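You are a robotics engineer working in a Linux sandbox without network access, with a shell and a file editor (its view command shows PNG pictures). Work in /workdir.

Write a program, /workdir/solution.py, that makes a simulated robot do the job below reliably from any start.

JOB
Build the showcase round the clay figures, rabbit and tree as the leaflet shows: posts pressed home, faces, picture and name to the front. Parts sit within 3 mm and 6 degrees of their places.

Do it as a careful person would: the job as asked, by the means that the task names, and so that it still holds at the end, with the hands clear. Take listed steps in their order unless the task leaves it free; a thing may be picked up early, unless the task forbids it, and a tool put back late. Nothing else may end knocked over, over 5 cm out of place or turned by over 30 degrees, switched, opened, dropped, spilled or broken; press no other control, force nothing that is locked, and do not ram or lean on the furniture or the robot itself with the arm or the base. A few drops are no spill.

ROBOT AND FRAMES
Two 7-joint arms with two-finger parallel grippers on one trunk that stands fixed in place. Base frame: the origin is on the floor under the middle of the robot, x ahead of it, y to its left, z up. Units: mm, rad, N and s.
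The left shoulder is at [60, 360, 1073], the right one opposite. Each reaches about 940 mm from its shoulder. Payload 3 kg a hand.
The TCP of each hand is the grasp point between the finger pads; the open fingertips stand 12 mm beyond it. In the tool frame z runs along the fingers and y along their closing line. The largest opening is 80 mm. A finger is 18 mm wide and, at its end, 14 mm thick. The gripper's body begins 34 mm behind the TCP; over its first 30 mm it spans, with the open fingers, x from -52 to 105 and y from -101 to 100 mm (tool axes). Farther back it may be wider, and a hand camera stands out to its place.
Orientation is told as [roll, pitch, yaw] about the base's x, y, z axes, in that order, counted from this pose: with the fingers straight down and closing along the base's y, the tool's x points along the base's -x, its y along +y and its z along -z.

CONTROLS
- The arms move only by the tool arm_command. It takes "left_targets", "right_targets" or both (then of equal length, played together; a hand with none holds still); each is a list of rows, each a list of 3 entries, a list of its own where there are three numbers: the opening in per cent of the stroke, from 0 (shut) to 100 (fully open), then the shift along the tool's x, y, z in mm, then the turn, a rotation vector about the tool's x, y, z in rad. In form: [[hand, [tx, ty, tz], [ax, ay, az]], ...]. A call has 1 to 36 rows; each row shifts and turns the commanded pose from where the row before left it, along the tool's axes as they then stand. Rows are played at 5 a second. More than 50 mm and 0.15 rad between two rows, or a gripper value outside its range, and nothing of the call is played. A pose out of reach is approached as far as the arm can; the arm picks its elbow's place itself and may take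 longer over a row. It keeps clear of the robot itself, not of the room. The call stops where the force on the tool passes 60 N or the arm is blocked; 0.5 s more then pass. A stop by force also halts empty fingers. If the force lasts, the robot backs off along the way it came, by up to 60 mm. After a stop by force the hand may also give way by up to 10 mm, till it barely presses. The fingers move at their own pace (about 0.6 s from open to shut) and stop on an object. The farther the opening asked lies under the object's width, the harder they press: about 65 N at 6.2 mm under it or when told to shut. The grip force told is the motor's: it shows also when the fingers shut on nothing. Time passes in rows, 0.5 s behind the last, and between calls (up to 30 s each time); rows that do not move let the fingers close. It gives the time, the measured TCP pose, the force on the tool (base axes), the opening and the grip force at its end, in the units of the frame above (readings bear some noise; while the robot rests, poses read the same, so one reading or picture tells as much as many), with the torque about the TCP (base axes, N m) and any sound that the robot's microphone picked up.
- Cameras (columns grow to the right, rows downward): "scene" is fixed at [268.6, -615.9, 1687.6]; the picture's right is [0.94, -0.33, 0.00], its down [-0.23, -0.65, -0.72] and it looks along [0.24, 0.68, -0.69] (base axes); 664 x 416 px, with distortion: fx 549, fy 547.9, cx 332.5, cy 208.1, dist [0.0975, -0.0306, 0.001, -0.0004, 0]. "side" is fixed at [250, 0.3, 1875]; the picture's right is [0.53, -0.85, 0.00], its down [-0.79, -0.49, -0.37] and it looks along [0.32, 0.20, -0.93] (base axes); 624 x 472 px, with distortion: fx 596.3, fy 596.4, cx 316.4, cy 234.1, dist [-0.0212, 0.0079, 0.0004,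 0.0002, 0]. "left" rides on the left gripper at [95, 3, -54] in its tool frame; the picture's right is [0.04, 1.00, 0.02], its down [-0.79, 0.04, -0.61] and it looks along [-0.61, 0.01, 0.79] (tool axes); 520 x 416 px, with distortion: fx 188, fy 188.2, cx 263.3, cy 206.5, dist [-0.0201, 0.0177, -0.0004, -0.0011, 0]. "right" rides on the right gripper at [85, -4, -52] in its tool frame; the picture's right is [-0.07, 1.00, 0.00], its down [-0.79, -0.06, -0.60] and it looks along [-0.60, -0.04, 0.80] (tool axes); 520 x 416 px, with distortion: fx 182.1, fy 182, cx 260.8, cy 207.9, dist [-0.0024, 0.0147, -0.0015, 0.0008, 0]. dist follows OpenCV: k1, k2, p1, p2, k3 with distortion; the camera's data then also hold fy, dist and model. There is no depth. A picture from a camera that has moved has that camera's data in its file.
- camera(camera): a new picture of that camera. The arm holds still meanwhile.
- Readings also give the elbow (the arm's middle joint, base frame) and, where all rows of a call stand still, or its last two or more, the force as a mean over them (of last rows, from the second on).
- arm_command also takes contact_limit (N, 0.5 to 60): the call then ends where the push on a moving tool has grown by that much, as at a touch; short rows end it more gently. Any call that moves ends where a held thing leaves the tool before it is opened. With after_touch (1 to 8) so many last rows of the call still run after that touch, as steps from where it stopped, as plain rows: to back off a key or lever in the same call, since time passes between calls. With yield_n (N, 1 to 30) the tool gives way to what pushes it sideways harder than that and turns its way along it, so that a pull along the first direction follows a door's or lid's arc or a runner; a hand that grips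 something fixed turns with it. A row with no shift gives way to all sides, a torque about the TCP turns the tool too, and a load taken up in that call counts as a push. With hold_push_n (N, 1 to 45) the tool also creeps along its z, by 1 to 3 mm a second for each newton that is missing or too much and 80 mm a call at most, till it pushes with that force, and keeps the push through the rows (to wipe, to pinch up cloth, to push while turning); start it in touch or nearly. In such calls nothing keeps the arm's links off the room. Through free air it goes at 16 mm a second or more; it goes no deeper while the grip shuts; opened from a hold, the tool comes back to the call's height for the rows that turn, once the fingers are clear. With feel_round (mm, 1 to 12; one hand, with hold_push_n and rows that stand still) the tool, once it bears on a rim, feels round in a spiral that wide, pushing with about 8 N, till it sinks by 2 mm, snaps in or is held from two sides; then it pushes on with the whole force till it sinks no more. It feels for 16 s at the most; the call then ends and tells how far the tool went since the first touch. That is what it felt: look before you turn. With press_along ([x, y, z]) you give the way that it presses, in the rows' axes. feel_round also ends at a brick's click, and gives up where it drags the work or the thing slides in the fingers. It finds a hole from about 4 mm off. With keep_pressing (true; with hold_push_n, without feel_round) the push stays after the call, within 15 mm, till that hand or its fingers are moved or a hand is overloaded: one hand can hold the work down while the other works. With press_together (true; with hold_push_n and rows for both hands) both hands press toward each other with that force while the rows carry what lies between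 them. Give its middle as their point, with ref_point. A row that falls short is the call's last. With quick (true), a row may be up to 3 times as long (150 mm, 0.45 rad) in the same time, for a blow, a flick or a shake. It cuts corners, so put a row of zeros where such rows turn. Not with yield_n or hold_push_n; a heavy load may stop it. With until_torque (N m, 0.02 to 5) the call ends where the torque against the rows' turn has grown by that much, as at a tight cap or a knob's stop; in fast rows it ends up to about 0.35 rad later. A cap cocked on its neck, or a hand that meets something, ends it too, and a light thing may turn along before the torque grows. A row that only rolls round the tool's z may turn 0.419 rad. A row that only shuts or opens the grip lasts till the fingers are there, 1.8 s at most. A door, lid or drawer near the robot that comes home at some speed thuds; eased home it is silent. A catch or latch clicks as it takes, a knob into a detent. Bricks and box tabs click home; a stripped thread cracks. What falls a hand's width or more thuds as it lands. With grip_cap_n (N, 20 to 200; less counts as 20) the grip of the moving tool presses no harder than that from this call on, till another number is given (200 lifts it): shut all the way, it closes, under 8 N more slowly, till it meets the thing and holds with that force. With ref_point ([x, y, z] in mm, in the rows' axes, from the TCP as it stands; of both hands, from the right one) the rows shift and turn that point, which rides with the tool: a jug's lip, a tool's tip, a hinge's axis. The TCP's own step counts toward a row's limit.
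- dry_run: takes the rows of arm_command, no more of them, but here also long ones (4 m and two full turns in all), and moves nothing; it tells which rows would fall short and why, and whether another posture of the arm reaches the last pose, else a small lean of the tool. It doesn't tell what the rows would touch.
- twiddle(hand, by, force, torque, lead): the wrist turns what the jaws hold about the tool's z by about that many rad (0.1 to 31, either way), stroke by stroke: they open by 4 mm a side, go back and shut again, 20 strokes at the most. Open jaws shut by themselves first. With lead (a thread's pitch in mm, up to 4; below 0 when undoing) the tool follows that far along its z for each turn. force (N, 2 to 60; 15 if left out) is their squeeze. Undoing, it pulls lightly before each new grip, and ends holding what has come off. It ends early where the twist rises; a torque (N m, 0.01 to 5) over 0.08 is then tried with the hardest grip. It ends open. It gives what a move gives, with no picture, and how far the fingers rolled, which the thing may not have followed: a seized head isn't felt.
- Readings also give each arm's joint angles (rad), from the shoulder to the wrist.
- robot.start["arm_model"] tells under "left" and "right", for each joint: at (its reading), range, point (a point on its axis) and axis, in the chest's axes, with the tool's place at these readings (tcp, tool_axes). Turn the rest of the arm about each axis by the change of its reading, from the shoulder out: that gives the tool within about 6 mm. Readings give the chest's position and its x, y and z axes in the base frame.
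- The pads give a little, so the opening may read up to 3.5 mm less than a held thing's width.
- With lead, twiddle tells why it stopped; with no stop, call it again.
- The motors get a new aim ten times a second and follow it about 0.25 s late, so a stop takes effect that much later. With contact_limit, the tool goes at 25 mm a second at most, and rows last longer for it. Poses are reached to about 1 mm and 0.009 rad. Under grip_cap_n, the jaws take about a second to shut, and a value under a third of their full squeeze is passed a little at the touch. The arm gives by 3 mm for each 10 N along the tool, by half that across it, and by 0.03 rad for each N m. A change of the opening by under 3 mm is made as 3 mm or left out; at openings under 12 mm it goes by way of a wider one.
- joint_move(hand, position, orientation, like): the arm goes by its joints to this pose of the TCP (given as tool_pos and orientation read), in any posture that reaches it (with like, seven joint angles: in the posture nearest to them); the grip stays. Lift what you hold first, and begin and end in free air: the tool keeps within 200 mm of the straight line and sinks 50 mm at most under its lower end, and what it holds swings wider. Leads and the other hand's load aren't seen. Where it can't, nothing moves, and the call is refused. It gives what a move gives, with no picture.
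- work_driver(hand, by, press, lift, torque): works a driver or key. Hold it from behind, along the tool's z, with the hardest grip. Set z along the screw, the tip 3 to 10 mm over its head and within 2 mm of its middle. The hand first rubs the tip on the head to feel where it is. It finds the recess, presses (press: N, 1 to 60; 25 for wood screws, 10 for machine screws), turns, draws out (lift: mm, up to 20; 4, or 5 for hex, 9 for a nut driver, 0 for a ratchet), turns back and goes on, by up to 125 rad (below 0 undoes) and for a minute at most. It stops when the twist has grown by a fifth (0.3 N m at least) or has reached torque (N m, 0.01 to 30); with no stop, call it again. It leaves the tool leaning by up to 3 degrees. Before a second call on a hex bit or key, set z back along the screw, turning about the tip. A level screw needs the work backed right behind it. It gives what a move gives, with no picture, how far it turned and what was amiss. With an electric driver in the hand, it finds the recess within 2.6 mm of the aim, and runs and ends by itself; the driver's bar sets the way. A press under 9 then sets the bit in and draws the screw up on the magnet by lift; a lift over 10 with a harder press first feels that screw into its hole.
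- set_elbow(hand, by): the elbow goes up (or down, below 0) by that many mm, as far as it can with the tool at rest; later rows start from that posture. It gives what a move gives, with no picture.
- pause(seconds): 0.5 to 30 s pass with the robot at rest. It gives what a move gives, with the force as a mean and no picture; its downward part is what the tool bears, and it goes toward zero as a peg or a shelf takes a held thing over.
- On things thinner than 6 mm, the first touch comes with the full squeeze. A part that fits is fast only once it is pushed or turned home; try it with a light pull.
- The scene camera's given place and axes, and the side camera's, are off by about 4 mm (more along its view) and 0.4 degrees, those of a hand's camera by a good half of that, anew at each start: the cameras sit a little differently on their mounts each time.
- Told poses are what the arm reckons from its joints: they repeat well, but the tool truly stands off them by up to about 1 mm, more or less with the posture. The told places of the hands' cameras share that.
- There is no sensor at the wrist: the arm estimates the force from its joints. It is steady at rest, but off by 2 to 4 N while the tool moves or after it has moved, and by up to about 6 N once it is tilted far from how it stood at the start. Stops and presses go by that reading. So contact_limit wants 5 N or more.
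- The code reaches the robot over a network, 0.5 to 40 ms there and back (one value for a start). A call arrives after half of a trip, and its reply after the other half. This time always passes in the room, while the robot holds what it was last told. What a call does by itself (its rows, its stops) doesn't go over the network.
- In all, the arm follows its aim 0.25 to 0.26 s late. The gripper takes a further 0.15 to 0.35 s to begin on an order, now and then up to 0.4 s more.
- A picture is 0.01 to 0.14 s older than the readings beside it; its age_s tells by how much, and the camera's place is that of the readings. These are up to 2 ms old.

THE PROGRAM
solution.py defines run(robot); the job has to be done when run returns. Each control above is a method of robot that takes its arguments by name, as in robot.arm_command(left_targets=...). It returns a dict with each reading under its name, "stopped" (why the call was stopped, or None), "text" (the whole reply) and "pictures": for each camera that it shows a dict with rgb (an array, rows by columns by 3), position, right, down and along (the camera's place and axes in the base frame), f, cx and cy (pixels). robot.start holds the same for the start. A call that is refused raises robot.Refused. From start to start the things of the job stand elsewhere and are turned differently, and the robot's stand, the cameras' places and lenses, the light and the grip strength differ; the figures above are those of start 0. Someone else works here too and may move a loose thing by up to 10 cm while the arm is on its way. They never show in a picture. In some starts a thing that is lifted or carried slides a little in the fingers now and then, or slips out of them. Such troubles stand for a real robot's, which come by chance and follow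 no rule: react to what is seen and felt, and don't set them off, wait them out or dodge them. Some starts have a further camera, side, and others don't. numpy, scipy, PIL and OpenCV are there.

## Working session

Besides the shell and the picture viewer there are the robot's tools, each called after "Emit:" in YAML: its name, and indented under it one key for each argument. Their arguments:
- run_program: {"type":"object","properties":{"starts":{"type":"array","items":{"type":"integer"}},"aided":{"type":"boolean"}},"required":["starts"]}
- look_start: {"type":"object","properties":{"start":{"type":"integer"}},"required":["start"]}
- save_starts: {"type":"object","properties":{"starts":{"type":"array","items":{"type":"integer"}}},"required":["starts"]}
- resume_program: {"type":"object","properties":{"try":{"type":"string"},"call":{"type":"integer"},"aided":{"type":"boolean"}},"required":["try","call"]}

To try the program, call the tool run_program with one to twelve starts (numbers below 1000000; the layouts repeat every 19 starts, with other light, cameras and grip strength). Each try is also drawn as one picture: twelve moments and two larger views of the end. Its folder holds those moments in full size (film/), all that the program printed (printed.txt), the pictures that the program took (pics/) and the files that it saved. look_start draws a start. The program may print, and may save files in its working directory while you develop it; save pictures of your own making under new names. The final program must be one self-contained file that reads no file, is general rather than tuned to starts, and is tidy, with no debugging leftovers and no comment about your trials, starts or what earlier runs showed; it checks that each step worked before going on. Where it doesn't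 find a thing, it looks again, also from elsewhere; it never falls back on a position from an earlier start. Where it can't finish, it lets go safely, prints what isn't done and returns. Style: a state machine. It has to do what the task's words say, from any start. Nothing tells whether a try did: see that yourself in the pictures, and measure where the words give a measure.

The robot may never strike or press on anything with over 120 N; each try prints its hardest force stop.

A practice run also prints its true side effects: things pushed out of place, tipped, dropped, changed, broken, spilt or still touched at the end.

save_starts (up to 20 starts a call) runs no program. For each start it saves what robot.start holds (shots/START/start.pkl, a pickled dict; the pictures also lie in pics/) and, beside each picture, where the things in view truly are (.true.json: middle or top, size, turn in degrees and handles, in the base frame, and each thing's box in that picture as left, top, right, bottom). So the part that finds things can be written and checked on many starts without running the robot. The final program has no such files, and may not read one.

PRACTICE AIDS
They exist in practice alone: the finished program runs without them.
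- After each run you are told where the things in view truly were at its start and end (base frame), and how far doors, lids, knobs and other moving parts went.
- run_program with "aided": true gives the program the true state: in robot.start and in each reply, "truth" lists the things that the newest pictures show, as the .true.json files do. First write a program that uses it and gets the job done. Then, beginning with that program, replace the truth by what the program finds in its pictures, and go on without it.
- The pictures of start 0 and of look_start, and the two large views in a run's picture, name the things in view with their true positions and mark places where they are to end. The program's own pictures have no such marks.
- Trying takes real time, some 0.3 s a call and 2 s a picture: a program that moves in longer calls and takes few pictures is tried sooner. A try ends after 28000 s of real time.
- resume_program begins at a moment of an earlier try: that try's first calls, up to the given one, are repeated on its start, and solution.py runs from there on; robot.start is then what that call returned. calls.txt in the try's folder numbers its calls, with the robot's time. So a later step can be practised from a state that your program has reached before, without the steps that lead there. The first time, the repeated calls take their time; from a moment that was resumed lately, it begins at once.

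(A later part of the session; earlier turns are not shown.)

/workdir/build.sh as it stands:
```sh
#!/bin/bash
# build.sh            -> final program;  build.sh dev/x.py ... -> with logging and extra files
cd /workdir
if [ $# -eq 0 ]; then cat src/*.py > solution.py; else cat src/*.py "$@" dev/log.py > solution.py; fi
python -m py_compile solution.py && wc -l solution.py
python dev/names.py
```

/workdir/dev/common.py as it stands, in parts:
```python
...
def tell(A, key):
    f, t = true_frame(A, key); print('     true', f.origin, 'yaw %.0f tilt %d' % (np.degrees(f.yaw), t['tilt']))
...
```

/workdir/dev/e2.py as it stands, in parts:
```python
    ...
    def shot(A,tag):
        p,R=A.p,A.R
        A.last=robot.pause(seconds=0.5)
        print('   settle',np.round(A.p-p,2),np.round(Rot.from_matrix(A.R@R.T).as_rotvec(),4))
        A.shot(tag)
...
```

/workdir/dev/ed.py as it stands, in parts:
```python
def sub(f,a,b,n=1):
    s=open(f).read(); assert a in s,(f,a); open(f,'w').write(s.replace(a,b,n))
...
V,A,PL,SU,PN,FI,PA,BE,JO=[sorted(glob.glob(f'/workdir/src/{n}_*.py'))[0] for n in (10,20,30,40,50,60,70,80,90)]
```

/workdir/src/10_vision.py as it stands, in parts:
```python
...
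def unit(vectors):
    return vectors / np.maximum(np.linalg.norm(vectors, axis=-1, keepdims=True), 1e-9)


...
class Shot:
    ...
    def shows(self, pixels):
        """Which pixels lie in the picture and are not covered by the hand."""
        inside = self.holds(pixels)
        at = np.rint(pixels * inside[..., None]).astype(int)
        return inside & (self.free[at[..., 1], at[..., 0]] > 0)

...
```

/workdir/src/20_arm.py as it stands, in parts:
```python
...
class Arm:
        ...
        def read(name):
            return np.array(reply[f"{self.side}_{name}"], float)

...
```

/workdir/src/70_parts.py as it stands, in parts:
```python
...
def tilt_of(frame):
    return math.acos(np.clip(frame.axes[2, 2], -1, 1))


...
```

```bash
cd /workdir && cat src/90_job.py
```

```text
# ---------------------------------------------------------------- the job

PECKS = [(0, 0)] + [(r * math.cos(a), r * math.sin(a)) for r, count in ((1.2, 4), (2.4, 8)) for a in turns(count)]
SETBACKS = 10


class Job:
    """The state machine. A state does one step, checks it and returns the next state."""

    def __init__(self, robot):
        self.robot, self.steps = robot, leaflet()
        self.bench = Bench(robot, sum(self.steps, []))
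        self.part, self.plan, self.goal = None, None, None
        self.setbacks, self.begun, self.barred, self.doubted = 0, False, [], {}

    def run(self):
        state = self.survey
        while state:
            try:
                state = state()
            except (Trouble, self.robot.Refused, ValueError, cv2.error) as trouble:
                print(f"Setback: {trouble}")
                self.setbacks += 1
                state = self.recover if self.setbacks < SETBACKS + 4 else None
        missing = [part.name for part in self.bench.parts if not part.built]
        print(f"Not done: {', '.join(missing)}" if missing else "The showcase is built.")

    def goal_frame(self):
        return self.bench.plinth.frame.carry(self.goal)

    def way_out(self, pose, rise):
        """The poses by which the hand rises from the pose."""
        bench = self.bench
        if not (self.part and self.part.standoff and bench.on_plinth(bench.arm.board.to_local(pose[:3]))):
            return [shifted(pose, rise * UP)]
        back, free = -self.part.standoff * axes_of(pose)[:, 2] * (1, 1, 0), (self.part.entry + 4) * UP
        return [shifted(pose, free), shifted(pose, free + back), shifted(pose, rise * UP + back)]

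    def doubt(self, thing):
        """Asks for a closer look at a thing that seems to have been moved, unless one has just found it in its place."""
        if np.linalg.norm(thing.frame.origin - self.doubted.get(thing, math.inf)) > 4:
            self.doubted[thing] = thing.frame.origin
            raise Trouble(f"the {thing.name} seems to have been moved")

    def in_hand(self):
        width = self.plan.grasp.width
        return -min(4.5, width / 2) < self.bench.arm.opening - width < 4.0 + 12 * min(tilt_of(self.plan.source), 0.4)

    def look_at_load(self):
        """A picture with the part masked, and the part's frame in the tool's axes as that picture shows it."""
        bench, part = self.bench, self.part
        if not self.in_hand():
            raise Trouble(f"the {part.name} slipped out of the fingers")
        shot = bench.arm.look()
        frame = shot.tool.carry(part.measure_held(bench.held, shot)[1])
        held = shot.tool.sees(stood_up(frame) if tilt_of(frame) < part.sway else frame)
        return shot.without(frame.to_base(part.hull())), held

    def hover(self, frame):
        """Takes the part to a little over the frame."""
        bench = self.bench
        bench.travel(self.way_out(bench.arm.holding(bench.held, frame), bench.depth_at(self.part, frame) + 26)[-1])

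    def set_in(self, frame):
        """Lowers the part to the frame, trying a little aside where it lands on a rim; tells whether it got there."""
        part, arm = self.part, self.bench.arm
        pose, depth = arm.holding(self.bench.held, frame), self.bench.depth_at(part, frame)
        way = self.way_out(pose, depth + 4)[::-1]
        arm.move(at_height(way[0], arm.aim[2]), step=10, settle=1)
        arm.feel_along(way)
        if depth < 3:
            arm.feel(shifted(pose, -UP), step=2.0)
            return True
        for aside in PECKS:
            aim = shifted(pose, arm.board.axes @ (*aside, 0))
            if any(aside):
                arm.move(shifted(arm.aim, 4 * UP), at_height(aim, arm.aim[2] + 4), step=10, settle=1)
            arm.feel(shifted(aim, -0.6 * part.push * UP * (not part.guided)), part.push, 2.0)
            if not self.in_hand():
                raise Trouble(f"the {part.name} slipped out of the fingers")
            if arm.pose[2] - pose[2] < min(part.give, 0.6 * depth) or arm.snapped:
                return True
        return False

    def push_home(self):
        arm = self.bench.arm
        deep = shifted(arm.aim, -30 * UP)
        for force in (30, 42, 55):
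            if not arm.snapped:
                arm.feel(deep, force, 2.0)

    def let_go(self):
        """Opens the fingers a little and rises till they may open wide."""
        bench, arm = self.bench, self.bench.arm
        arm.play([at_height(arm.aim, arm.pose[2])])
        arm.grip(max(arm.opening, self.plan.grasp.width + RELEASE if self.plan else 0))
        bench.load = None
        way = self.way_out(arm.aim, 40)
        arm.move(*way[:-1], bench.lifted_clear(way[-1], 10), step=12)

    def survey(self):
        guesses = [(620, 20), (620, 250), (620, -200)]
        for arm in self.bench.arms.values():
            for each in self.bench.arms.values():
                each.move(at_height(each.aim, each.rest[2]), each.rest)
            survey(arm, guesses)
            guesses.insert(0, arm.board.origin[:2])
            self.bench.arm = arm
        return self.scan

    def scan(self):
        """Looks over the parts of the first step that is not done, and settles on one of them."""
        bench = self.bench
        waiting = next(filter(None, ([part for part in step if not part.built] for step in self.steps)), None)
        if not waiting or self.setbacks >= SETBACKS:
            return self.finish
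        figures = [part for part in bench.parts if isinstance(part, Figure) and not part.built and part not in waiting]
        bench.scan(waiting + figures, self.barred)
        unseen = [part for part in bench.parts if isinstance(part, (Lid, Plate)) and not (part.frame or part.fallen)]
        if unseen and any(part.frame and part.lying for part in waiting):
            bench.scan(unseen, [])
        if not (self.begun and self.part in waiting):
            self.part = bench.easiest(waiting)
        return self.inspect

    def inspect(self):
        """At a second look, a part that stands and has not been handled yet need not show quite so clearly."""
        part = self.part
        if part.frame and self.bench.inspect(part, lenient=not self.begun):
            return self.choose
        if part.frame and part.fallen:
            self.barred.append((*part.middle(part.frame)[:2], 0, 0, 0, 12, 0))
        part.frame = None
        part.lose()
        self.setbacks += 1
        raise Trouble(f"the {part.name} was not found")

    def choose(self):
        bench, part = self.bench, self.part
        if part.at_home(bench.plinth.frame, 0.01 * min(self.setbacks - 1, 4)):
            if part.snaps and not part.clicked:
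                return self.press_down
            part.built, part.fallen = True, False
            self.setbacks, self.begun, self.barred, self.doubted = 0, False, [], {}
            return self.scan
        if self.setbacks >= SETBACKS:
            return self.finish
        for _, plan in itertools.islice(bench.plans(part), 12):
            bench.use(plan.arm)
            held = held_by(plan.grasp, plan.arm.board.scale)
            ends = [plan.arm.holding(held, frame) for frame in (plan.source, plan.goal)]
            if plan.arm.can_follow([shifted(end, rise * UP) for end in ends for rise in (140, 0, 140)]):
                self.plan, self.goal = plan, bench.plinth.frame.sees(plan.goal)
                return self.approach
        self.begun = False
        self.setbacks += 1
        raise Trouble(f"there is no room to take the {part.name}")

    def approach(self):
        bench, part, (arm, grasp, source, _) = self.bench, self.part, self.plan
        bench.use(arm)
        pose = arm.holding(held_by(grasp, arm.board.scale), source)
        seen = arm.board.carry(as_gripped(part.frame, grasp))
        arm.asked = STROKE
        over = self.way_out(np.r_[seen.to_base(grasp.point), pose[3:]], part.height - grasp.point[2] + 24)[-1]
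        bench.travel(bench.lifted_clear(over, 8))
        if part.loose and not part.fallen:
            shot = arm.look()
            score, frame = part.measure(seen, [shot])
            if score < 0.6 * part.sure or np.any(np.abs((frame.origin - seen.origin) @ shot.tool.axes) > (8, 3, 8)):
                self.doubt(part)
        return self.grip

    def grip(self):
        bench, part, (arm, grasp, source, _) = self.bench, self.part, self.plan
        held = held_by(grasp, arm.board.scale)
        pose = arm.holding(held, source)
        arm.grip(grasp.opening)
        flat = part.lying and isinstance(part, Slab)
        if arm.feel(at_height(arm.aim, pose[2] - 4 * flat)) and arm.pose[2] > pose[2] + 1.5 + flat:
            raise Trouble(f"the fingers met something beside the {part.name}")
        arm.move(at_height(pose, arm.pose[2] + 0.2) if flat else pose, step=4)
        arm.grip(0, GENTLE if part.guided and tilt_of(source) > 0.1 else part.squeeze)
        if not self.in_hand():
            raise Trouble(f"the fingers did not get the {part.name}")
        miss = frame_of(arm.pose).sees(frame_of(pose))
        miss = np.r_[miss.origin, cv2.Rodrigues(miss.axes)[0].ravel()] * (1, 0, 1, 0, 1, 0)
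        bench.load, bench.held, self.begun = part, held.nudged(LEVEL, miss), True
        return self.lift

    def lift(self):
        """Lifts the part a little; one that slides in the fingers goes back down the way it came."""
        part, arm = self.part, self.bench.arm
        way = [arm.aim, *self.way_out(arm.aim, 40)]
        if arm.feel_along(way[1:], 30):
            raise Trouble(f"the {part.name} is stuck")
        arm.grip(0, part.squeeze)
        slide = axes_of(arm.pose) @ self.look_at_load()[1].to_base(self.plan.grasp.point)
        if slide @ -UP < 7:
            return self.carry
        arm.feel_along(way[-2::-1])
        part.lose()
        self.let_go()
        raise Trouble(f"the {part.name} has slid in the fingers")

    def carry(self):
        self.hover(self.goal_frame())
        return self.align

    def align(self):
        bench, plinth = self.bench, self.bench.plinth
        shot, bench.held = self.look_at_load()
        if bench.on_plinth(self.goal_frame().origin) and not bench.confirm(plinth, plinth.frame, [shot], 0.85):
            self.doubt(plinth)
        return self.insert

    def insert(self):
        """A pane that is held near one end keeps to that end's groove, where a touch cannot swing it in the fingers."""
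        if not self.set_in(self.goal_frame().child((0.02 * self.plan.grasp.point[0] * self.part.guided, 0, 0))):
            raise Trouble(f"the {self.part.name} did not go in")
        return self.press if self.part.snaps and self.bench.on_plinth(self.goal_frame().origin) else self.release

    def press(self):
        self.push_home()
        return self.release

    def press_down(self):
        """Presses a post that has not clicked home yet with a shut hand."""
        bench, arm, part = self.bench, self.bench.arm, self.part
        top = view_pose(arm, arm.board, bench.plinth.frame.carry(part.home).to_base((6, 0, part.height + 12)), 0.0)
        bench.travel(shifted(top, 20 * UP))
        arm.grip(0)
        part.clicked = True
        self.push_home()
        arm.move(shifted(top, 30 * UP), step=12)
        return self.choose

    def release(self):
        bench, part = self.bench, self.part
        part.frame = bench.plinth.frame.carry(part.home if part.guided else self.goal)
        part.fallen, part.clicked = part.lying, bench.arm.snapped
        self.let_go()
        self.setbacks += 1
        return self.choose if part.guided else self.check

    def check(self):
        bench, part = self.bench, self.part
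        shots = bench.close_shots(part)
        hull = bench.arm.board.carry(part.frame).to_base(part.hull())
        bench.confirm(bench.plinth, bench.plinth.frame, [shot.without(hull) for shot in shots])
        if not bench.confirm(part, bench.plinth.frame.carry(self.goal), shots, 0.7):
            part.lose()
            raise Trouble(f"the {part.name} is not where it was put")
        return self.choose

    def recover(self):
        """Takes a part that is still in the hand back to where it came from, and starts on it anew."""
        bench, arm = self.bench, self.bench.arm
        if not all(each.board for each in bench.arms.values()):
            return self.survey if self.setbacks < 3 else None
        if bench.load and self.in_hand():
            if self.setbacks <= SETBACKS:
                arm.move(*self.way_out(arm.aim, 20), step=10)
                self.part.frame = self.part.way_back(self.plan.source, bench.solids())
                self.hover(self.part.frame)
                self.set_in(self.part.frame)
            else:
                arm.feel(at_height(arm.aim, arm.board.origin[2]))
        elif bench.load:
            self.part.lose()
        self.let_go()
        return self.review

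    def review(self):
        """Makes sure of the plinth and, while the case is open, of the figures on it."""
        bench, plinth = self.bench, self.bench.plinth
        shots = [bench.look_from(plinth.frame.to_base((aside, -40, 200)), 0.0) for aside in (-40, 40)]
        if not (bench.confirm(plinth, plinth.frame, shots, 0.8)
                or bench.accept(plinth, bench.search(plinth, shots, plinth.frame.origin, 100, []), shots, 1.3)):
            self.doubted.pop(plinth, None)
        elif not any(part.built for part in bench.parts if isinstance(part, Pane)):
            for part in (part for part in bench.parts if part.built and isinstance(part, Figure)):
                if not bench.confirm(part, plinth.frame.carry(part.home), shots, 0.7):
                    part.lose()
                part.built = not part.fallen and part.at_home(plinth.frame, 0.04)
        return self.scan

    def finish(self):
        self.bench.park()


def run(robot):
    Job(robot).run()
```

```bash
cd /workdir && sed -n 1,300p src/70_parts.py
```

```text
# ---------------------------------------------------------------- the things of the job

NO_SHIFT = np.zeros((1, 3))
PITCHES = np.arange(-7, 6) * 0.15
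STEEP_PITCHES = np.r_[-1.1, math.pi / 2 + np.arange(-7, 7) * 0.115, -math.pi / 2 + np.arange(-7, 4) * 0.115]


def spaced(reach, step):
    count = int(reach / step)
    return np.arange(-count, count + 1) * step


def turns(count, full=2 * math.pi):
    return np.arange(count) * full / count


def level_shifts(reach, step):
    return np.array([(x, y, 0) for x in spaced(reach, step) for y in spaced(reach, step)])


def tilt_of(frame):
    return math.acos(np.clip(frame.axes[2, 2], -1, 1))


def stood_up(frame):
    return Frame(frame.origin, turn(-lean_toward(frame.axes[:, 2])) @ frame.axes, frame.scale)


class Thing:
    """How a thing looks and how it is handled. frame is where it was last seen, in the board's frame."""

    bulk = []  # upright prisms round it: half width, half depth, radius of the corners, top
    foot = 0.0  # how far it reaches under its origin
    nest = None  # the solid that it may stand in, and its origin's height there
    grid, blur = 4.0, 2.5  # a search's step in mm and the width of its edges in pixels
    sure = 0.4  # the score from which it counts as seen
    spread = (3, 3, 2, 0.01, 0.01, 0.1)  # how far a fit may shift and turn it
    play = (2, 0.3, 2, 0.004, 0.05, 0.004)  # how far it may shift and turn in the fingers, in the tool's axes
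    side = "right"  # the half of the board where it is looked for first
    sights = (0.3, -1.0)  # the left hand's yaws for a close look at it
    symmetry = 1  # in how many ways round it fits its place
    leeway = 5.0, 0.06  # how far it may seem shifted and turned from its place
    entry, give = 7.0, 3.0  # how deep it goes into its place, and how much of that may seem to be missing
    squeeze, push = FIRM, 7.0  # the forces with which it is held and set in
    sway = 0.0  # the lean in the fingers that need not be made good
    snaps, hides = False, True  # whether it clicks home, and whether it hides what is behind or under it
    recline = 0.0, 0.0  # its middle's height and its slope when it lies
    most_raised, most_rolled = 8.0, 0.3  # how far over its middle, and how aslant, it can be gripped when it lies
    loose = True  # whether it stands where someone may shift it
    standoff = 0.0  # how far the hand draws back from its place to pass the lid's rim
    guided = False  # whether it is surely in its place once it has gone all the way in

    def __init__(self, name, place=(0, 0, 0), yaw=0.0):
        self.name, self.home = name, LEVEL.child(place, yaw)
        self.frame, self.built, self.clicked = None, False, False
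        self.fallen, self.toppled = False, False  # whether it may have fallen since it was last set down, or ever
        self.facing = 0.0  # how clearly the pictures so far have shown that the frame has it the right way round

    def lose(self):
        self.fallen, self.toppled, self.facing = True, True, 0.0

    @property
    def height(self):
        return self.bulk[-1][3]

    @property
    def lying(self):
        return tilt_of(self.frame) > 0.8

    @property
    def pitches(self):
        """A thing that lies is taken at such a slant that the hand can stand it up."""
        return STEEP_PITCHES if self.lying else PITCHES

    def hull(self):
        return np.vstack([box_points((-w - r, -d - r, -self.foot), (w + r, d + r, top), 20) for w, d, r, top in self.bulk])

    def middle(self, frame):
        return frame.to_base((0, 0, (self.height - self.foot) / 2))

    def solids(self, frame):
        if tilt_of(frame) > 0.3:
            hull = frame.to_base(self.hull()).astype(np.float32)
            middle, (width, depth), angle = cv2.minAreaRect(hull[:, :2].copy())
            return [(*middle, math.radians(angle), width / 2, depth / 2, 0, hull[:, 2].max())]
        tops = [frame.to_base((0, 0, top)) for *_, top in self.bulk]
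        return [(*top[:2], frame.yaw, *shape[:3], top[2]) for top, shape in zip(tops, self.bulk)]

    def edges(self, eye):
        """Its edge models as it looks from the eye, in its own axes, by the mix of colours in which they show."""
        raise NotImplementedError

    def grasps(self, scale):
        raise NotImplementedError

    def fits_hand(self, grasp, scale):
        return gap_to(held_by(grasp, scale).to_local(BODY_POINTS * (1, 0, 1)), self.solids(LEVEL)) > 5

    def low_grasps(self, ground, scale):
        """Its grasps when it lies: from above and clear of the ground; if need be with less play, or from one side."""
        for grasp in self.grasps(scale):
            tool = as_gripped(self.frame, grasp).carry(held_by(grasp, scale).inverse())
            if tool.axes[2, 2] > -0.6 or abs(tool.axes[2, 1]) > self.most_rolled:
                continue
            tight, wide = grasp.width + 5, min(grasp.width + 35, STROKE)
            aside = (wide - tight) / 2 / scale * tool.axes[:, 1] * (1, 1, 0)
            upward = (UP - tool.axes[2, 1] * tool.axes[:, 1]) @ self.frame.axes / (1 - tool.axes[2, 1] ** 2)
            for opening, side, cost in ((grasp.opening, 0, 0.0), (tight, 0, 3.0), (wide, 1, 6.0), (wide, -1, 6.0)):
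                tips = tool.to_base(np.vstack([finger_points(opening), finger_points(tight)])) + side * aside
                rise = np.clip(np.max(top_under(tips, ground, 2) + 1.0 - tips[:, 2]), 0, self.most_raised)
                yield grasp._replace(point=grasp.point + rise * upward, opening=opening, drag=side * aside,
                                     cost=grasp.cost + cost + rise / 5)

    def stances(self):
        """The ways in which it may stand on a spot."""
        return [LEVEL.child((0, 0, self.foot))]

    def falls(self):
        """The ways in which it may lie on a spot after a fall."""
        return []

    def laid(self, heading, roll=0.0):
        """Its frame when it lies with its middle over the origin; at roll 0 it is on its back."""
        height, slope = self.recline
        axes = turn_z(heading) @ turn([slope - math.pi / 2, 0, 0]) @ turn_z(roll)
        return Frame(height * UP - axes @ self.middle(LEVEL), axes)

    def twins(self, frame):
        """The frames in which it looks much the same."""
        return []

    def sources(self, grasp):
        return [(0.0, self.frame if self.fallen and tilt_of(self.frame) > 0.06 else stood_up(self.frame))]

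    def way_back(self, source, solids):
        """Where it is set down again if it does not get to its goal."""
        return source

    def goals(self, plinth):
        return [(0.0, plinth.carry(self.home).child((0, 0, 0), yaw)) for yaw in turns(self.symmetry)]

    def stands(self):
        """The ways in which it may be stood up on a spot, to be taken anew."""
        return []

    def beds(self):
        """The ways in which it may be laid down on a spot, the same side up as it lies now."""
        return [self.laid(heading, math.atan2(*-self.frame.axes[2, :2])) for heading in turns(8)]

    def moved_to(self, frame):
        other = copy.copy(self)
        other.frame = frame
        return other

    def at_home(self, plinth, lenience):
        off = plinth.carry(self.home).sees(self.frame)
        turned = max(abs(wrap(off.yaw, 2 * math.pi / self.symmetry)), tilt_of(off))
        return np.linalg.norm(off.origin) < self.leeway[0] and turned < self.leeway[1] + lenience

    def views(self, frame, shots, coarse=False):
        return {shot.filtered(mix): rows for shot in shots for mix, rows in self.edges(frame.to_local(shot.place)).items()}

    def edge_score(self, frame, shots, shifts=NO_SHIFT, coarse=False):
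        votes, count = np.sum([edge_votes(shot, frame.edges(rows), shifts, self.blur if coarse else 1.3)
                               for shot, rows in self.views(frame, shots, coarse).items()], 0)
        return votes / (count + 12)

    def score(self, frame, shots, shifts=NO_SHIFT, coarse=False):
        """How well the shots show it at each shift from the frame."""
        return self.edge_score(frame, shots, shifts, coarse)

    def judged(self, frame, shots):
        """How surely the shots show it at the frame, and that frame."""
        return self.edge_score(frame, shots)[0], frame

    def best_of(self, frames, shots, shifts, coarse=False, judge=None):
        scores = np.array([(judge or self.score)(frame, shots, shifts, coarse) for frame in frames])
        which, where = np.unravel_index(np.argmax(scores), scores.shape)
        return scores[which, where], frames[which].shifted(shifts[where])

    def fit(self, frame, shots, spread, about=None, reaches=(4, 3, 2)):
        """The frame that lays its edges on those in the shots."""
        about, change = about or frame.child((0, 0, self.height / 2)), np.zeros(6)
        for reach in reaches:
            views = self.views(frame.nudged(about, change), shots)
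            change = fit_edges(list(views), lambda x, shot: frame.nudged(about, x).edges(views[shot]),
                               change, spread, (reach,), prior=np.zeros(6)).x
        return frame.nudged(about, change)

    def measure(self, frame, shots):
        """Its exact frame from a rough one, both in the base frame, with the score."""
        turned = [frame.child((0, 0, 0), yaw) for yaw in (-0.06, 0, 0.06)]
        return self.judged(self.fit(self.best_of(turned, shots, level_shifts(6, 1.5))[1], shots, self.spread), shots)

    def measure_fallen(self, frame, shots):
        """The same where it may lie at any height and slant."""
        ways = np.vstack([np.zeros(6), np.eye(6)[3:], -np.eye(6)[3:]])
        for step, angle in ((4.0, 0.2), (2.5, 0.12), (1.6, 0.08), (1.0, 0.04)):
            about = Frame(self.middle(frame), frame.axes)
            frames = [frame.nudged(about, angle * way) for way in ways] + self.twins(frame)
            shifts = np.array(list(itertools.product(spaced(3.1 * step, step), repeat=3)))
            frame = self.best_of(frames, shots, shifts, coarse=step > 2)[1]
        fits = [self.fit(start, shots, (3, 3, 3, 0.06, 0.06, 0.06)) for start in [frame] + self.twins(frame)[:1]]
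        return self.judged(self.best_of(fits, shots, NO_SHIFT)[1], shots)

    def oriented(self, frame, shots):
        """The frame, turned the way round that the shots show."""
        return frame

    def measure_held(self, held, shot):
        """Its frame in the tool's axes; it is taken to have slid only where that fits the picture clearly better.

        The more steeply the camera looks down on it, the less of a slide it can tell."""
        frame = shot.tool.carry(held)
        swung = [frame.nudged(shot.tool, np.array([0, 0, 0, roll, swing, 0]))
                 for roll in spaced(self.sway, 0.07) for swing in spaced(0.2, 0.05 if roll else 0.025)]
        reach = min(40 * np.linalg.norm(unit(shot.tool.origin - shot.place)[:2]), 32)
        slid = self.best_of(swung, [shot], np.outer(np.arange(-4, reach), -UP), judge=self.edge_score)[1]
        fits = [self.fit(start, [shot], self.play, shot.tool, (5, 3, 2)) for start in (frame, slid)]
        scores = [self.edge_score(fit, [shot])[0] for fit in fits]
        return max(scores), shot.tool.sees(fits[int(scores[1] > scores[0] + 0.06)])

    def matches(self, board, shots, tiles, fallen):
        """The scores and frames of the best matches on the tiles, each of which is an array of spots on the board."""
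        stances, measure = (self.falls(), self.measure_fallen) if fallen else (self.stances(), self.measure)
        peaks = [self.best_of([board.child(spots[0]).carry(stance) for stance in stances], shots,
                              board.to_base(spots) - board.to_base(spots[0]), coarse=True) for spots in tiles if stances]
        peaks.sort(key=lambda peak: -peak[0])
        return [measure(frame, shots) for score, frame in peaks[:8] if score > 0.7 * peaks[0][0]]


class Figure(Thing):
    side, entry, squeeze, push, sway, recline = "left", 5.0, GENTLE, 6.0, 0.15, (14.0, -0.1)
    spread, play = (3, 3, 0.3, 0.002, 0.002, 0.15), (1.5, 1, 1, 0.05, 0.08, 0.04)
    sights, leeway = (0.5, -0.3, -1.3, -2.5), (2.8, 0.06)
    holds = []  # where it is gripped, with its width there; all but the first only serve when it lies

    def __init__(self, name):
        super().__init__(name, (*SEATS[name], PLINTH_TOP - self.entry))

    def edges(self, eye):
        return {PLAIN: figure_outline(self.name, eye)}

    def score(self, frame, shots, shifts=NO_SHIFT, coarse=False):
        odds, shown = np.sum([figure_odds(self.name, frame, shot, shifts, 4.0 if coarse else 1.2) for shot in shots], 0)
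        return odds / (shown + (600 if coarse else 200))

    def judged(self, frame, shots):
        """Both its outline and its colours have to fit."""
        return min(self.edge_score(frame, shots)[0], 0.7 * self.score(frame, shots)[0]), frame

    def measure(self, frame, shots):
        """Where two shots show it clearly, those in which something hides it are left out."""
        frame = self.best_of([frame], shots, level_shifts(10, 2), coarse=True)[1]
        odds = [self.score(frame, [shot])[0] for shot in shots]
        if sum(each > 0.5 for each in odds) > 1:
            shots = [shot for shot, each in zip(shots, odds) if each > 0.25]
        turned = [frame.child((0, 0, 0), yaw) for yaw in turns(24 // self.symmetry)]
        return self.judged(self.fit(self.best_of(turned, shots, level_shifts(4, 1))[1], shots, self.spread), shots)

    def falls(self):
        return [self.laid(heading, roll) for heading in turns(12) for roll in turns(2 if self.symmetry == 1 else 1)]

    def twins(self, frame):
        return [frame.child((0, 0, 0), yaw) for yaw in turns(12 // self.symmetry)[1:]]

    def grasps(self, scale):
        return [Grasp(point, yaw, pitch, width * scale, width * scale + 10, rank)
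                for rank, (point, width) in enumerate(self.holds if self.lying else self.holds[:1])
                for yaw in turns(48) for pitch in self.pitches]

    def stands(self):
        return [LEVEL.child((0, 0, 0), yaw) for yaw in turns(12)]

    def goals(self, plinth):
        """Where there is no room to seat it facing the front, it is seated as nearly so as can be, and taken anew."""
        seat = plinth.carry(self.home)
        return super().goals(plinth) + [(6 + abs(wrap(yaw)), seat.child((0, 0, 0), yaw)) for yaw in turns(12)[1:]]


class Doll(Figure):
    bulk = [(0, 0, 16, 45), (0, 0, 14, 66), (0, 0, 10, 72), (0, 0, 6, 80)]
    holds = [((0, 0.5, 61), 26.5), ((0, 0, 27), 28.0), ((0, 0, 5), 30.0)]


class Rabbit(Figure):
    bulk = [(0, 0, 15, 8), (0, 0, 12, 36), (0, 0, 8, 50)]
    holds = [((0, 0, 5), 30.0)]

    def grasps(self, scale):
        """It sits steadiest when taken by the sides of its body; by its head or from front to back it may turn."""
        return [Grasp((0, y, tips_over(floor, pitch, scale)) - 4 * math.sin(pitch) * turn_z(yaw)[:, 1], yaw, pitch,
                      width * scale, width * scale + 10, cost + 2.5 * abs(math.sin(yaw)))
                for y, floor, width, cost in ((0.3, 7.5, 20.0, 0.0), (-3.6, 22.0, 15.5, 4.0))
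                for yaw in turns(48) for pitch in self.pitches] + (super().grasps(scale) if self.lying else [])


class Tree(Figure):
```

```bash
cd /workdir && cat dev/ed.py | head -30 && python - <<'EOF'
exec(open('dev/ed.py').read())
sub(PA, '''        The more steeply the camera looks down on it, the less of a slide it can tell."""''',
'''        Only an upright thing slides, and the more steeply the camera looks down on it, the less of that shows."""''')
sub(PA, '''        reach = min(40 * np.linalg.norm(unit(shot.tool.origin - shot.place)[:2]), 32)
''', '''        slant = np.linalg.norm(unit(shot.tool.origin - shot.place)[:2])
        reach = np.interp(slant * (tilt_of(frame) < 0.8), (self.least_slant, 0.8), (2, 32))
''')
sub(PA, '''    sway = 0.0  # the lean in the fingers that need not be made good
''', '''    sway = 0.0  # the lean in the fingers that need not be made good
    least_slant = 0.0  # the slant of view that it takes to see it slide in the fingers
''')
sub(PA, '''    sights, leeway = (0.5, -0.3, -1.3, -2.5), (2.8, 0.06)
''', '''    sights, leeway, least_slant = (0.5, -0.3, -1.3, -2.5), (2.8, 0.06), 0.4
''')
EOF
./build.sh && sed -n 425,450p src/70_parts.py && (OMP_NUM_THREADS=1 timeout 280 python dev/t64.py 0 | tail -30)
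```

```text
def sub(f,a,b,n=1):
    s=open(f).read(); assert a in s,(f,a); open(f,'w').write(s.replace(a,b,n))
def between(f,a,b,new):
    s=open(f).read(); i=s.index(a); j=s.index(b,i) if b else len(s); open(f,'w').write(s[:i]+new+s[j:])
import glob
V,A,PL,SU,PN,FI,PA,BE,JO=[sorted(glob.glob(f'/workdir/src/{n}_*.py'))[0] for n in (10,20,30,40,50,60,70,80,90)]
2046 solution.py
        """It can only stand in a slot of the rack."""
        slots = [np.array([(PANE_RACK[0] + x, y, self.nest[1]) for x in spaced(24, self.grid)]) for y in SLOTS]
        return super().matches(board, shots, slots, fallen)

    def blueness(self, frame, shots):
        sky = [np.median(face[..., 1] - face[..., 0]) for _, face in self.faces(frame, shots, 40, (42, 50))]
        return min(sky, default=0.0)

    def measure(self, frame, shots):
        """It scores nothing where a pane of the other length fits better, or where it is painted and should not be."""
        score, frame = super().measure(frame, shots)
        other = Pane("other pane", 230 - 2 * self.bulk[0][0], (0, 0))
        rival = other.best_of([frame], shots, np.outer(spaced(25, 25), frame.axes[:, 0]) * frame.scale)[0]
        return score * (score > rival and (self.blueness(frame, shots) > 0.3) == self.hides), frame

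    def measure_held(self, held, shot):
        """The hand's camera sees it only edge on."""
        return 0.0, held

    def sources(self, grasp):
        """It has some play in the rack. Fingers that lean farther take only its very edge, so as not to prise at the rack."""
        def leant(lean):
            play = np.clip(lean, -0.07, 0.07)
            return upright.child((0, 0, 0), 0, (play, 0)).child((0, 0, 94), 0, (lean - play, 0)).child((0, 0, -94))

        upright = stood_up(self.frame)
023_start413 82 align pitch 0.45 t0 | 0.7 e 0.61 err 0.1 dz -0.7 t 2 | 0.7 e 0.61 err 0.1 dz -0.7 t 2 
024_start420 81 lift pitch 0.45 t0 | 0.4 e 0.66 err 1.3 dz -0.7 t 1 | 0.4 e 0.66 err 1.3 dz -0.7 t 1 
024_start420 83 align pitch 0.45 t0 | 0.4 e 0.65 err 1.1 dz 0.2 t 1 | 0.4 e 0.65 err 1.1 dz 0.2 t 1 
024_start423 50 lift pitch 0.15 t0 | 0.5 e 0.53 err 0.3 dz 0.2 t 1 | 0.5 e 0.53 err 0.3 dz 0.2 t 1 
024_start423 52 align pitch 0.15 t0 | 0.3 e 0.55 err 0.7 dz 0.2 t 1 | 0.3 e 0.55 err 0.7 dz 0.2 t 1 
024_start426 80 lift pitch -0.30 t0 | 1.3 e 0.58 err 0.8 dz -0.5 t 2 | 1.3 e 0.58 err 0.8 dz -0.5 t 2 
024_start426 83 align pitch -0.30 t1 | 0.3 e 0.54 err 1.1 dz 0.1 t 1 | 0.3 e 0.54 err 1.1 dz 0.1 t 1 
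024_start430 82 lift pitch 0.45 t0 | 0.5 e 0.68 err 1.7 dz 0.5 t 1 | 0.5 e 0.68 err 1.7 dz 0.5 t 1 
024_start430 84 align pitch 0.45 t0 | 0.3 e 0.66 err 0.8 dz -0.0 t 1 | 0.3 e 0.66 err 0.8 dz -0.0 t 1 
024_start435 49 lift pitch 0.60 t1 | 0.8 e 0.60 err 0.8 dz -0.2 t 2 | 0.8 e 0.60 err 0.8 dz -0.2 t 2 
024_start435 52 align pitch 0.60 t1 | 1.0 e 0.61 err 0.6 dz 0.3 t 3 | 1.0 e 0.61 err 0.6 dz 0.3 t 3 
027_start437 80 lift pitch 0.45 t0 | 0.1 e 0.55 err 1.2 dz -0.2 t 1 | 0.1 e 0.55 err 1.2 dz -0.2 t 1 
027_start437 82 align pitch 0.45 t1 | 0.4 e 0.52 err 0.9 dz -0.6 t 1 | 0.4 e 0.52 err 0.9 dz -0.6 t 1 
027_start440 50 lift pitch -0.15 t5 | 0.6 e 0.33 err 0.5 dz 1.8 t 2 | 3.4 e 0.46 err 0.3 dz 2.5 t 9 DIFF
027_start440 53 align pitch -0.15 t5 | 1.5 e 0.41 err 0.4 dz 1.7 t 3 | 2.5 e 0.51 err 0.4 dz 2.7 t 6 DIFF
027_start444 50 lift pitch 0.15 t0 | 0.6 e 0.35 err 1.2 dz -0.2 t 0 | 0.6 e 0.35 err 1.2 dz -0.2 t 0 
027_start444 52 align pitch 0.15 t0 | 0.5 e 0.29 err 1.4 dz 0.0 t 0 | 0.5 e 0.29 err 1.4 dz 0.0 t 0 
027_start448 83 lift pitch 0.30 t1 | 0.6 e 0.60 err 0.7 dz -1.0 t 1 | 0.6 e 0.60 err 0.7 dz -1.0 t 1 
027_start448 85 align pitch 0.30 t1 | 0.6 e 0.68 err 1.0 dz -0.5 t 1 | 0.6 e 0.68 err 1.0 dz -0.5 t 1 
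027_start452 80 lift pitch 0.45 t0 | 0.3 e 0.67 err 1.0 dz 0.6 t 1 | 0.3 e 0.67 err 1.0 dz 0.6 t 1 
027_start452 82 align pitch 0.45 t0 | 0.4 e 0.68 err 0.6 dz -0.9 t 1 | 0.4 e 0.68 err 0.6 dz -0.9 t 1 
027_start468 49 lift pitch 0.30 t0 | 0.7 e 0.67 err 1.1 dz -0.6 t 1 | 0.7 e 0.67 err 1.1 dz -0.6 t 1 
027_start468 51 align pitch 0.30 t0 | 0.7 e 0.68 err 0.5 dz 0.2 t 1 | 0.7 e 0.68 err 0.5 dz 0.2 t 1 
031_start513 83 lift pitch 0.45 t1 | 1.0 e 0.62 err 2.6 dz -1.0 t 4 | 1.0 e 0.62 err 2.6 dz -1.0 t 4 
031_start513 85 align pitch 0.45 t1 | 0.5 e 0.64 err 3.1 dz -0.0 t 4 | 0.5 e 0.64 err 3.1 dz -0.0 t 4 
031_start517 80 lift pitch 0.00 t1 | 0.2 e 0.52 err 0.5 dz 0.1 t 1 | 0.2 e 0.52 err 0.5 dz 0.1 t 1 
031_start517 82 align pitch 0.00 t1 | 0.5 e 0.51 err 1.2 dz 0.6 t 1 | 0.5 e 0.51 err 1.2 dz 0.6 t 1 
031_start520 50 lift pitch 0.00 t0 | 0.8 e 0.48 err 1.7 dz 0.2 t 0 | 0.8 e 0.48 err 1.7 dz 0.2 t 0 
031_start520 52 align pitch 0.00 t0 | 0.7 e 0.55 err 0.7 dz 0.5 t 1 | 0.7 e 0.55 err 0.7 dz 0.5 t 1 
0.4970552921295166
```

```bash
cd /workdir && cat dev/judge.py | head -50; OMP_NUM_THREADS=1 timeout 280 python dev/mock.py 3 | tail -8
```

```text
"""judge.py FILE : FILE holds 'start N' lines and 'truly, at the end' lines; prints errors against the fitted plinth frame."""
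import re, sys, numpy as np
txt = open(sys.argv[1]).read()
for line in txt.strip().split('\n'):
    start, body = line.split(':', 1)
    items = [(m[1].strip(), np.array(eval(m[2])), float(m[3])) for m in re.finditer(r'([a-z ]+) (\[[^\]]+\]) (-?[\d.]+)', body)]
    posts = np.array([p for n, p, y in items if n == 'post'])
    yaw = np.radians([y for n, p, y in items if n == 'backdrop'][0])
    c = posts[:, :2].mean(0)
    def loc(p, yaw): 
        d = p[:2] - c
        return np.array([np.cos(yaw) * d[0] + np.sin(yaw) * d[1], -np.sin(yaw) * d[0] + np.cos(yaw) * d[1]])
    L = np.array([loc(p, yaw) for p in posts]); N = np.sign(L) * [75, 50]
    z = (L[:, 0] + 1j * L[:, 1]) @ np.conj(N[:, 0] + 1j * N[:, 1]) / (N ** 2).sum()
    k, yaw = abs(z), yaw + np.angle(z)
    z0 = posts[:, 2].mean()
    want = dict(pink=(-42, 2), purple=(0, 2), rabbit=(44, -13), tree=(44, 32), backdrop=(0, 60), wide=(0, -40), lid=(0, 10), plate=(0, -62))
    out = []
    for n, p, y in items:
        q = loc(p, yaw) + [0, 10 * k]
        w = want.get(n) or ((np.sign(q[0]) * 75, 10) if n == 'narrow' else (np.sign(q[0]) * 75, 60 if q[1] > 10 else -40))
        e = np.linalg.norm(q - k * np.array(w))
        per = dict(post=90, narrow=180, wide=180, lid=180).get(n, 360)
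        dy = (y - np.degrees(yaw) - (90 if n == 'narrow' else 0) + per / 2) % per - per / 2
        out.append(f"{n} {e:.1f}/{(p[2]-z0)/k:+.0f}/{'-' if n=='tree' else f'{dy:+.0f}'}")
    print(start, f'k {k:.3f}', ' '.join(out))
3 cpu26 calls 340 pics 134 The showcase is built.;  
```

```bash
cd /workdir && cat src/*.py | cmp - solution.py && echo "final build" && grep -n "least_slant" solution.py && grep -n -i -E "truth|open\(|imwrite|pickle|\.save|np\.load" solution.py; ls runs | tail -5; cp -r src old/src_032
```

```text
final build
972:    least_slant = 0.0  # the slant of view that it takes to see it slide in the fingers
1145:        reach = np.interp(slant * (tilt_of(frame) < 0.8), (self.least_slant, 0.8), (2, 32))
1163:    sights, leeway, least_slant = (0.5, -0.3, -1.3, -2.5), (2.8, 0.06), 0.4
1714:    def in_the_open(self, part, stances):
1738:            goals += [(12, stand) for stand in self.in_the_open(part, part.stands())]
1739:            beds = [(20 + 2 * drop, bed.shifted(drop * UP)) for bed in self.in_the_open(part, part.beds()) for drop in (0, 5)]
031_start513
031_start514
031_start517
031_start519
031_start520
```

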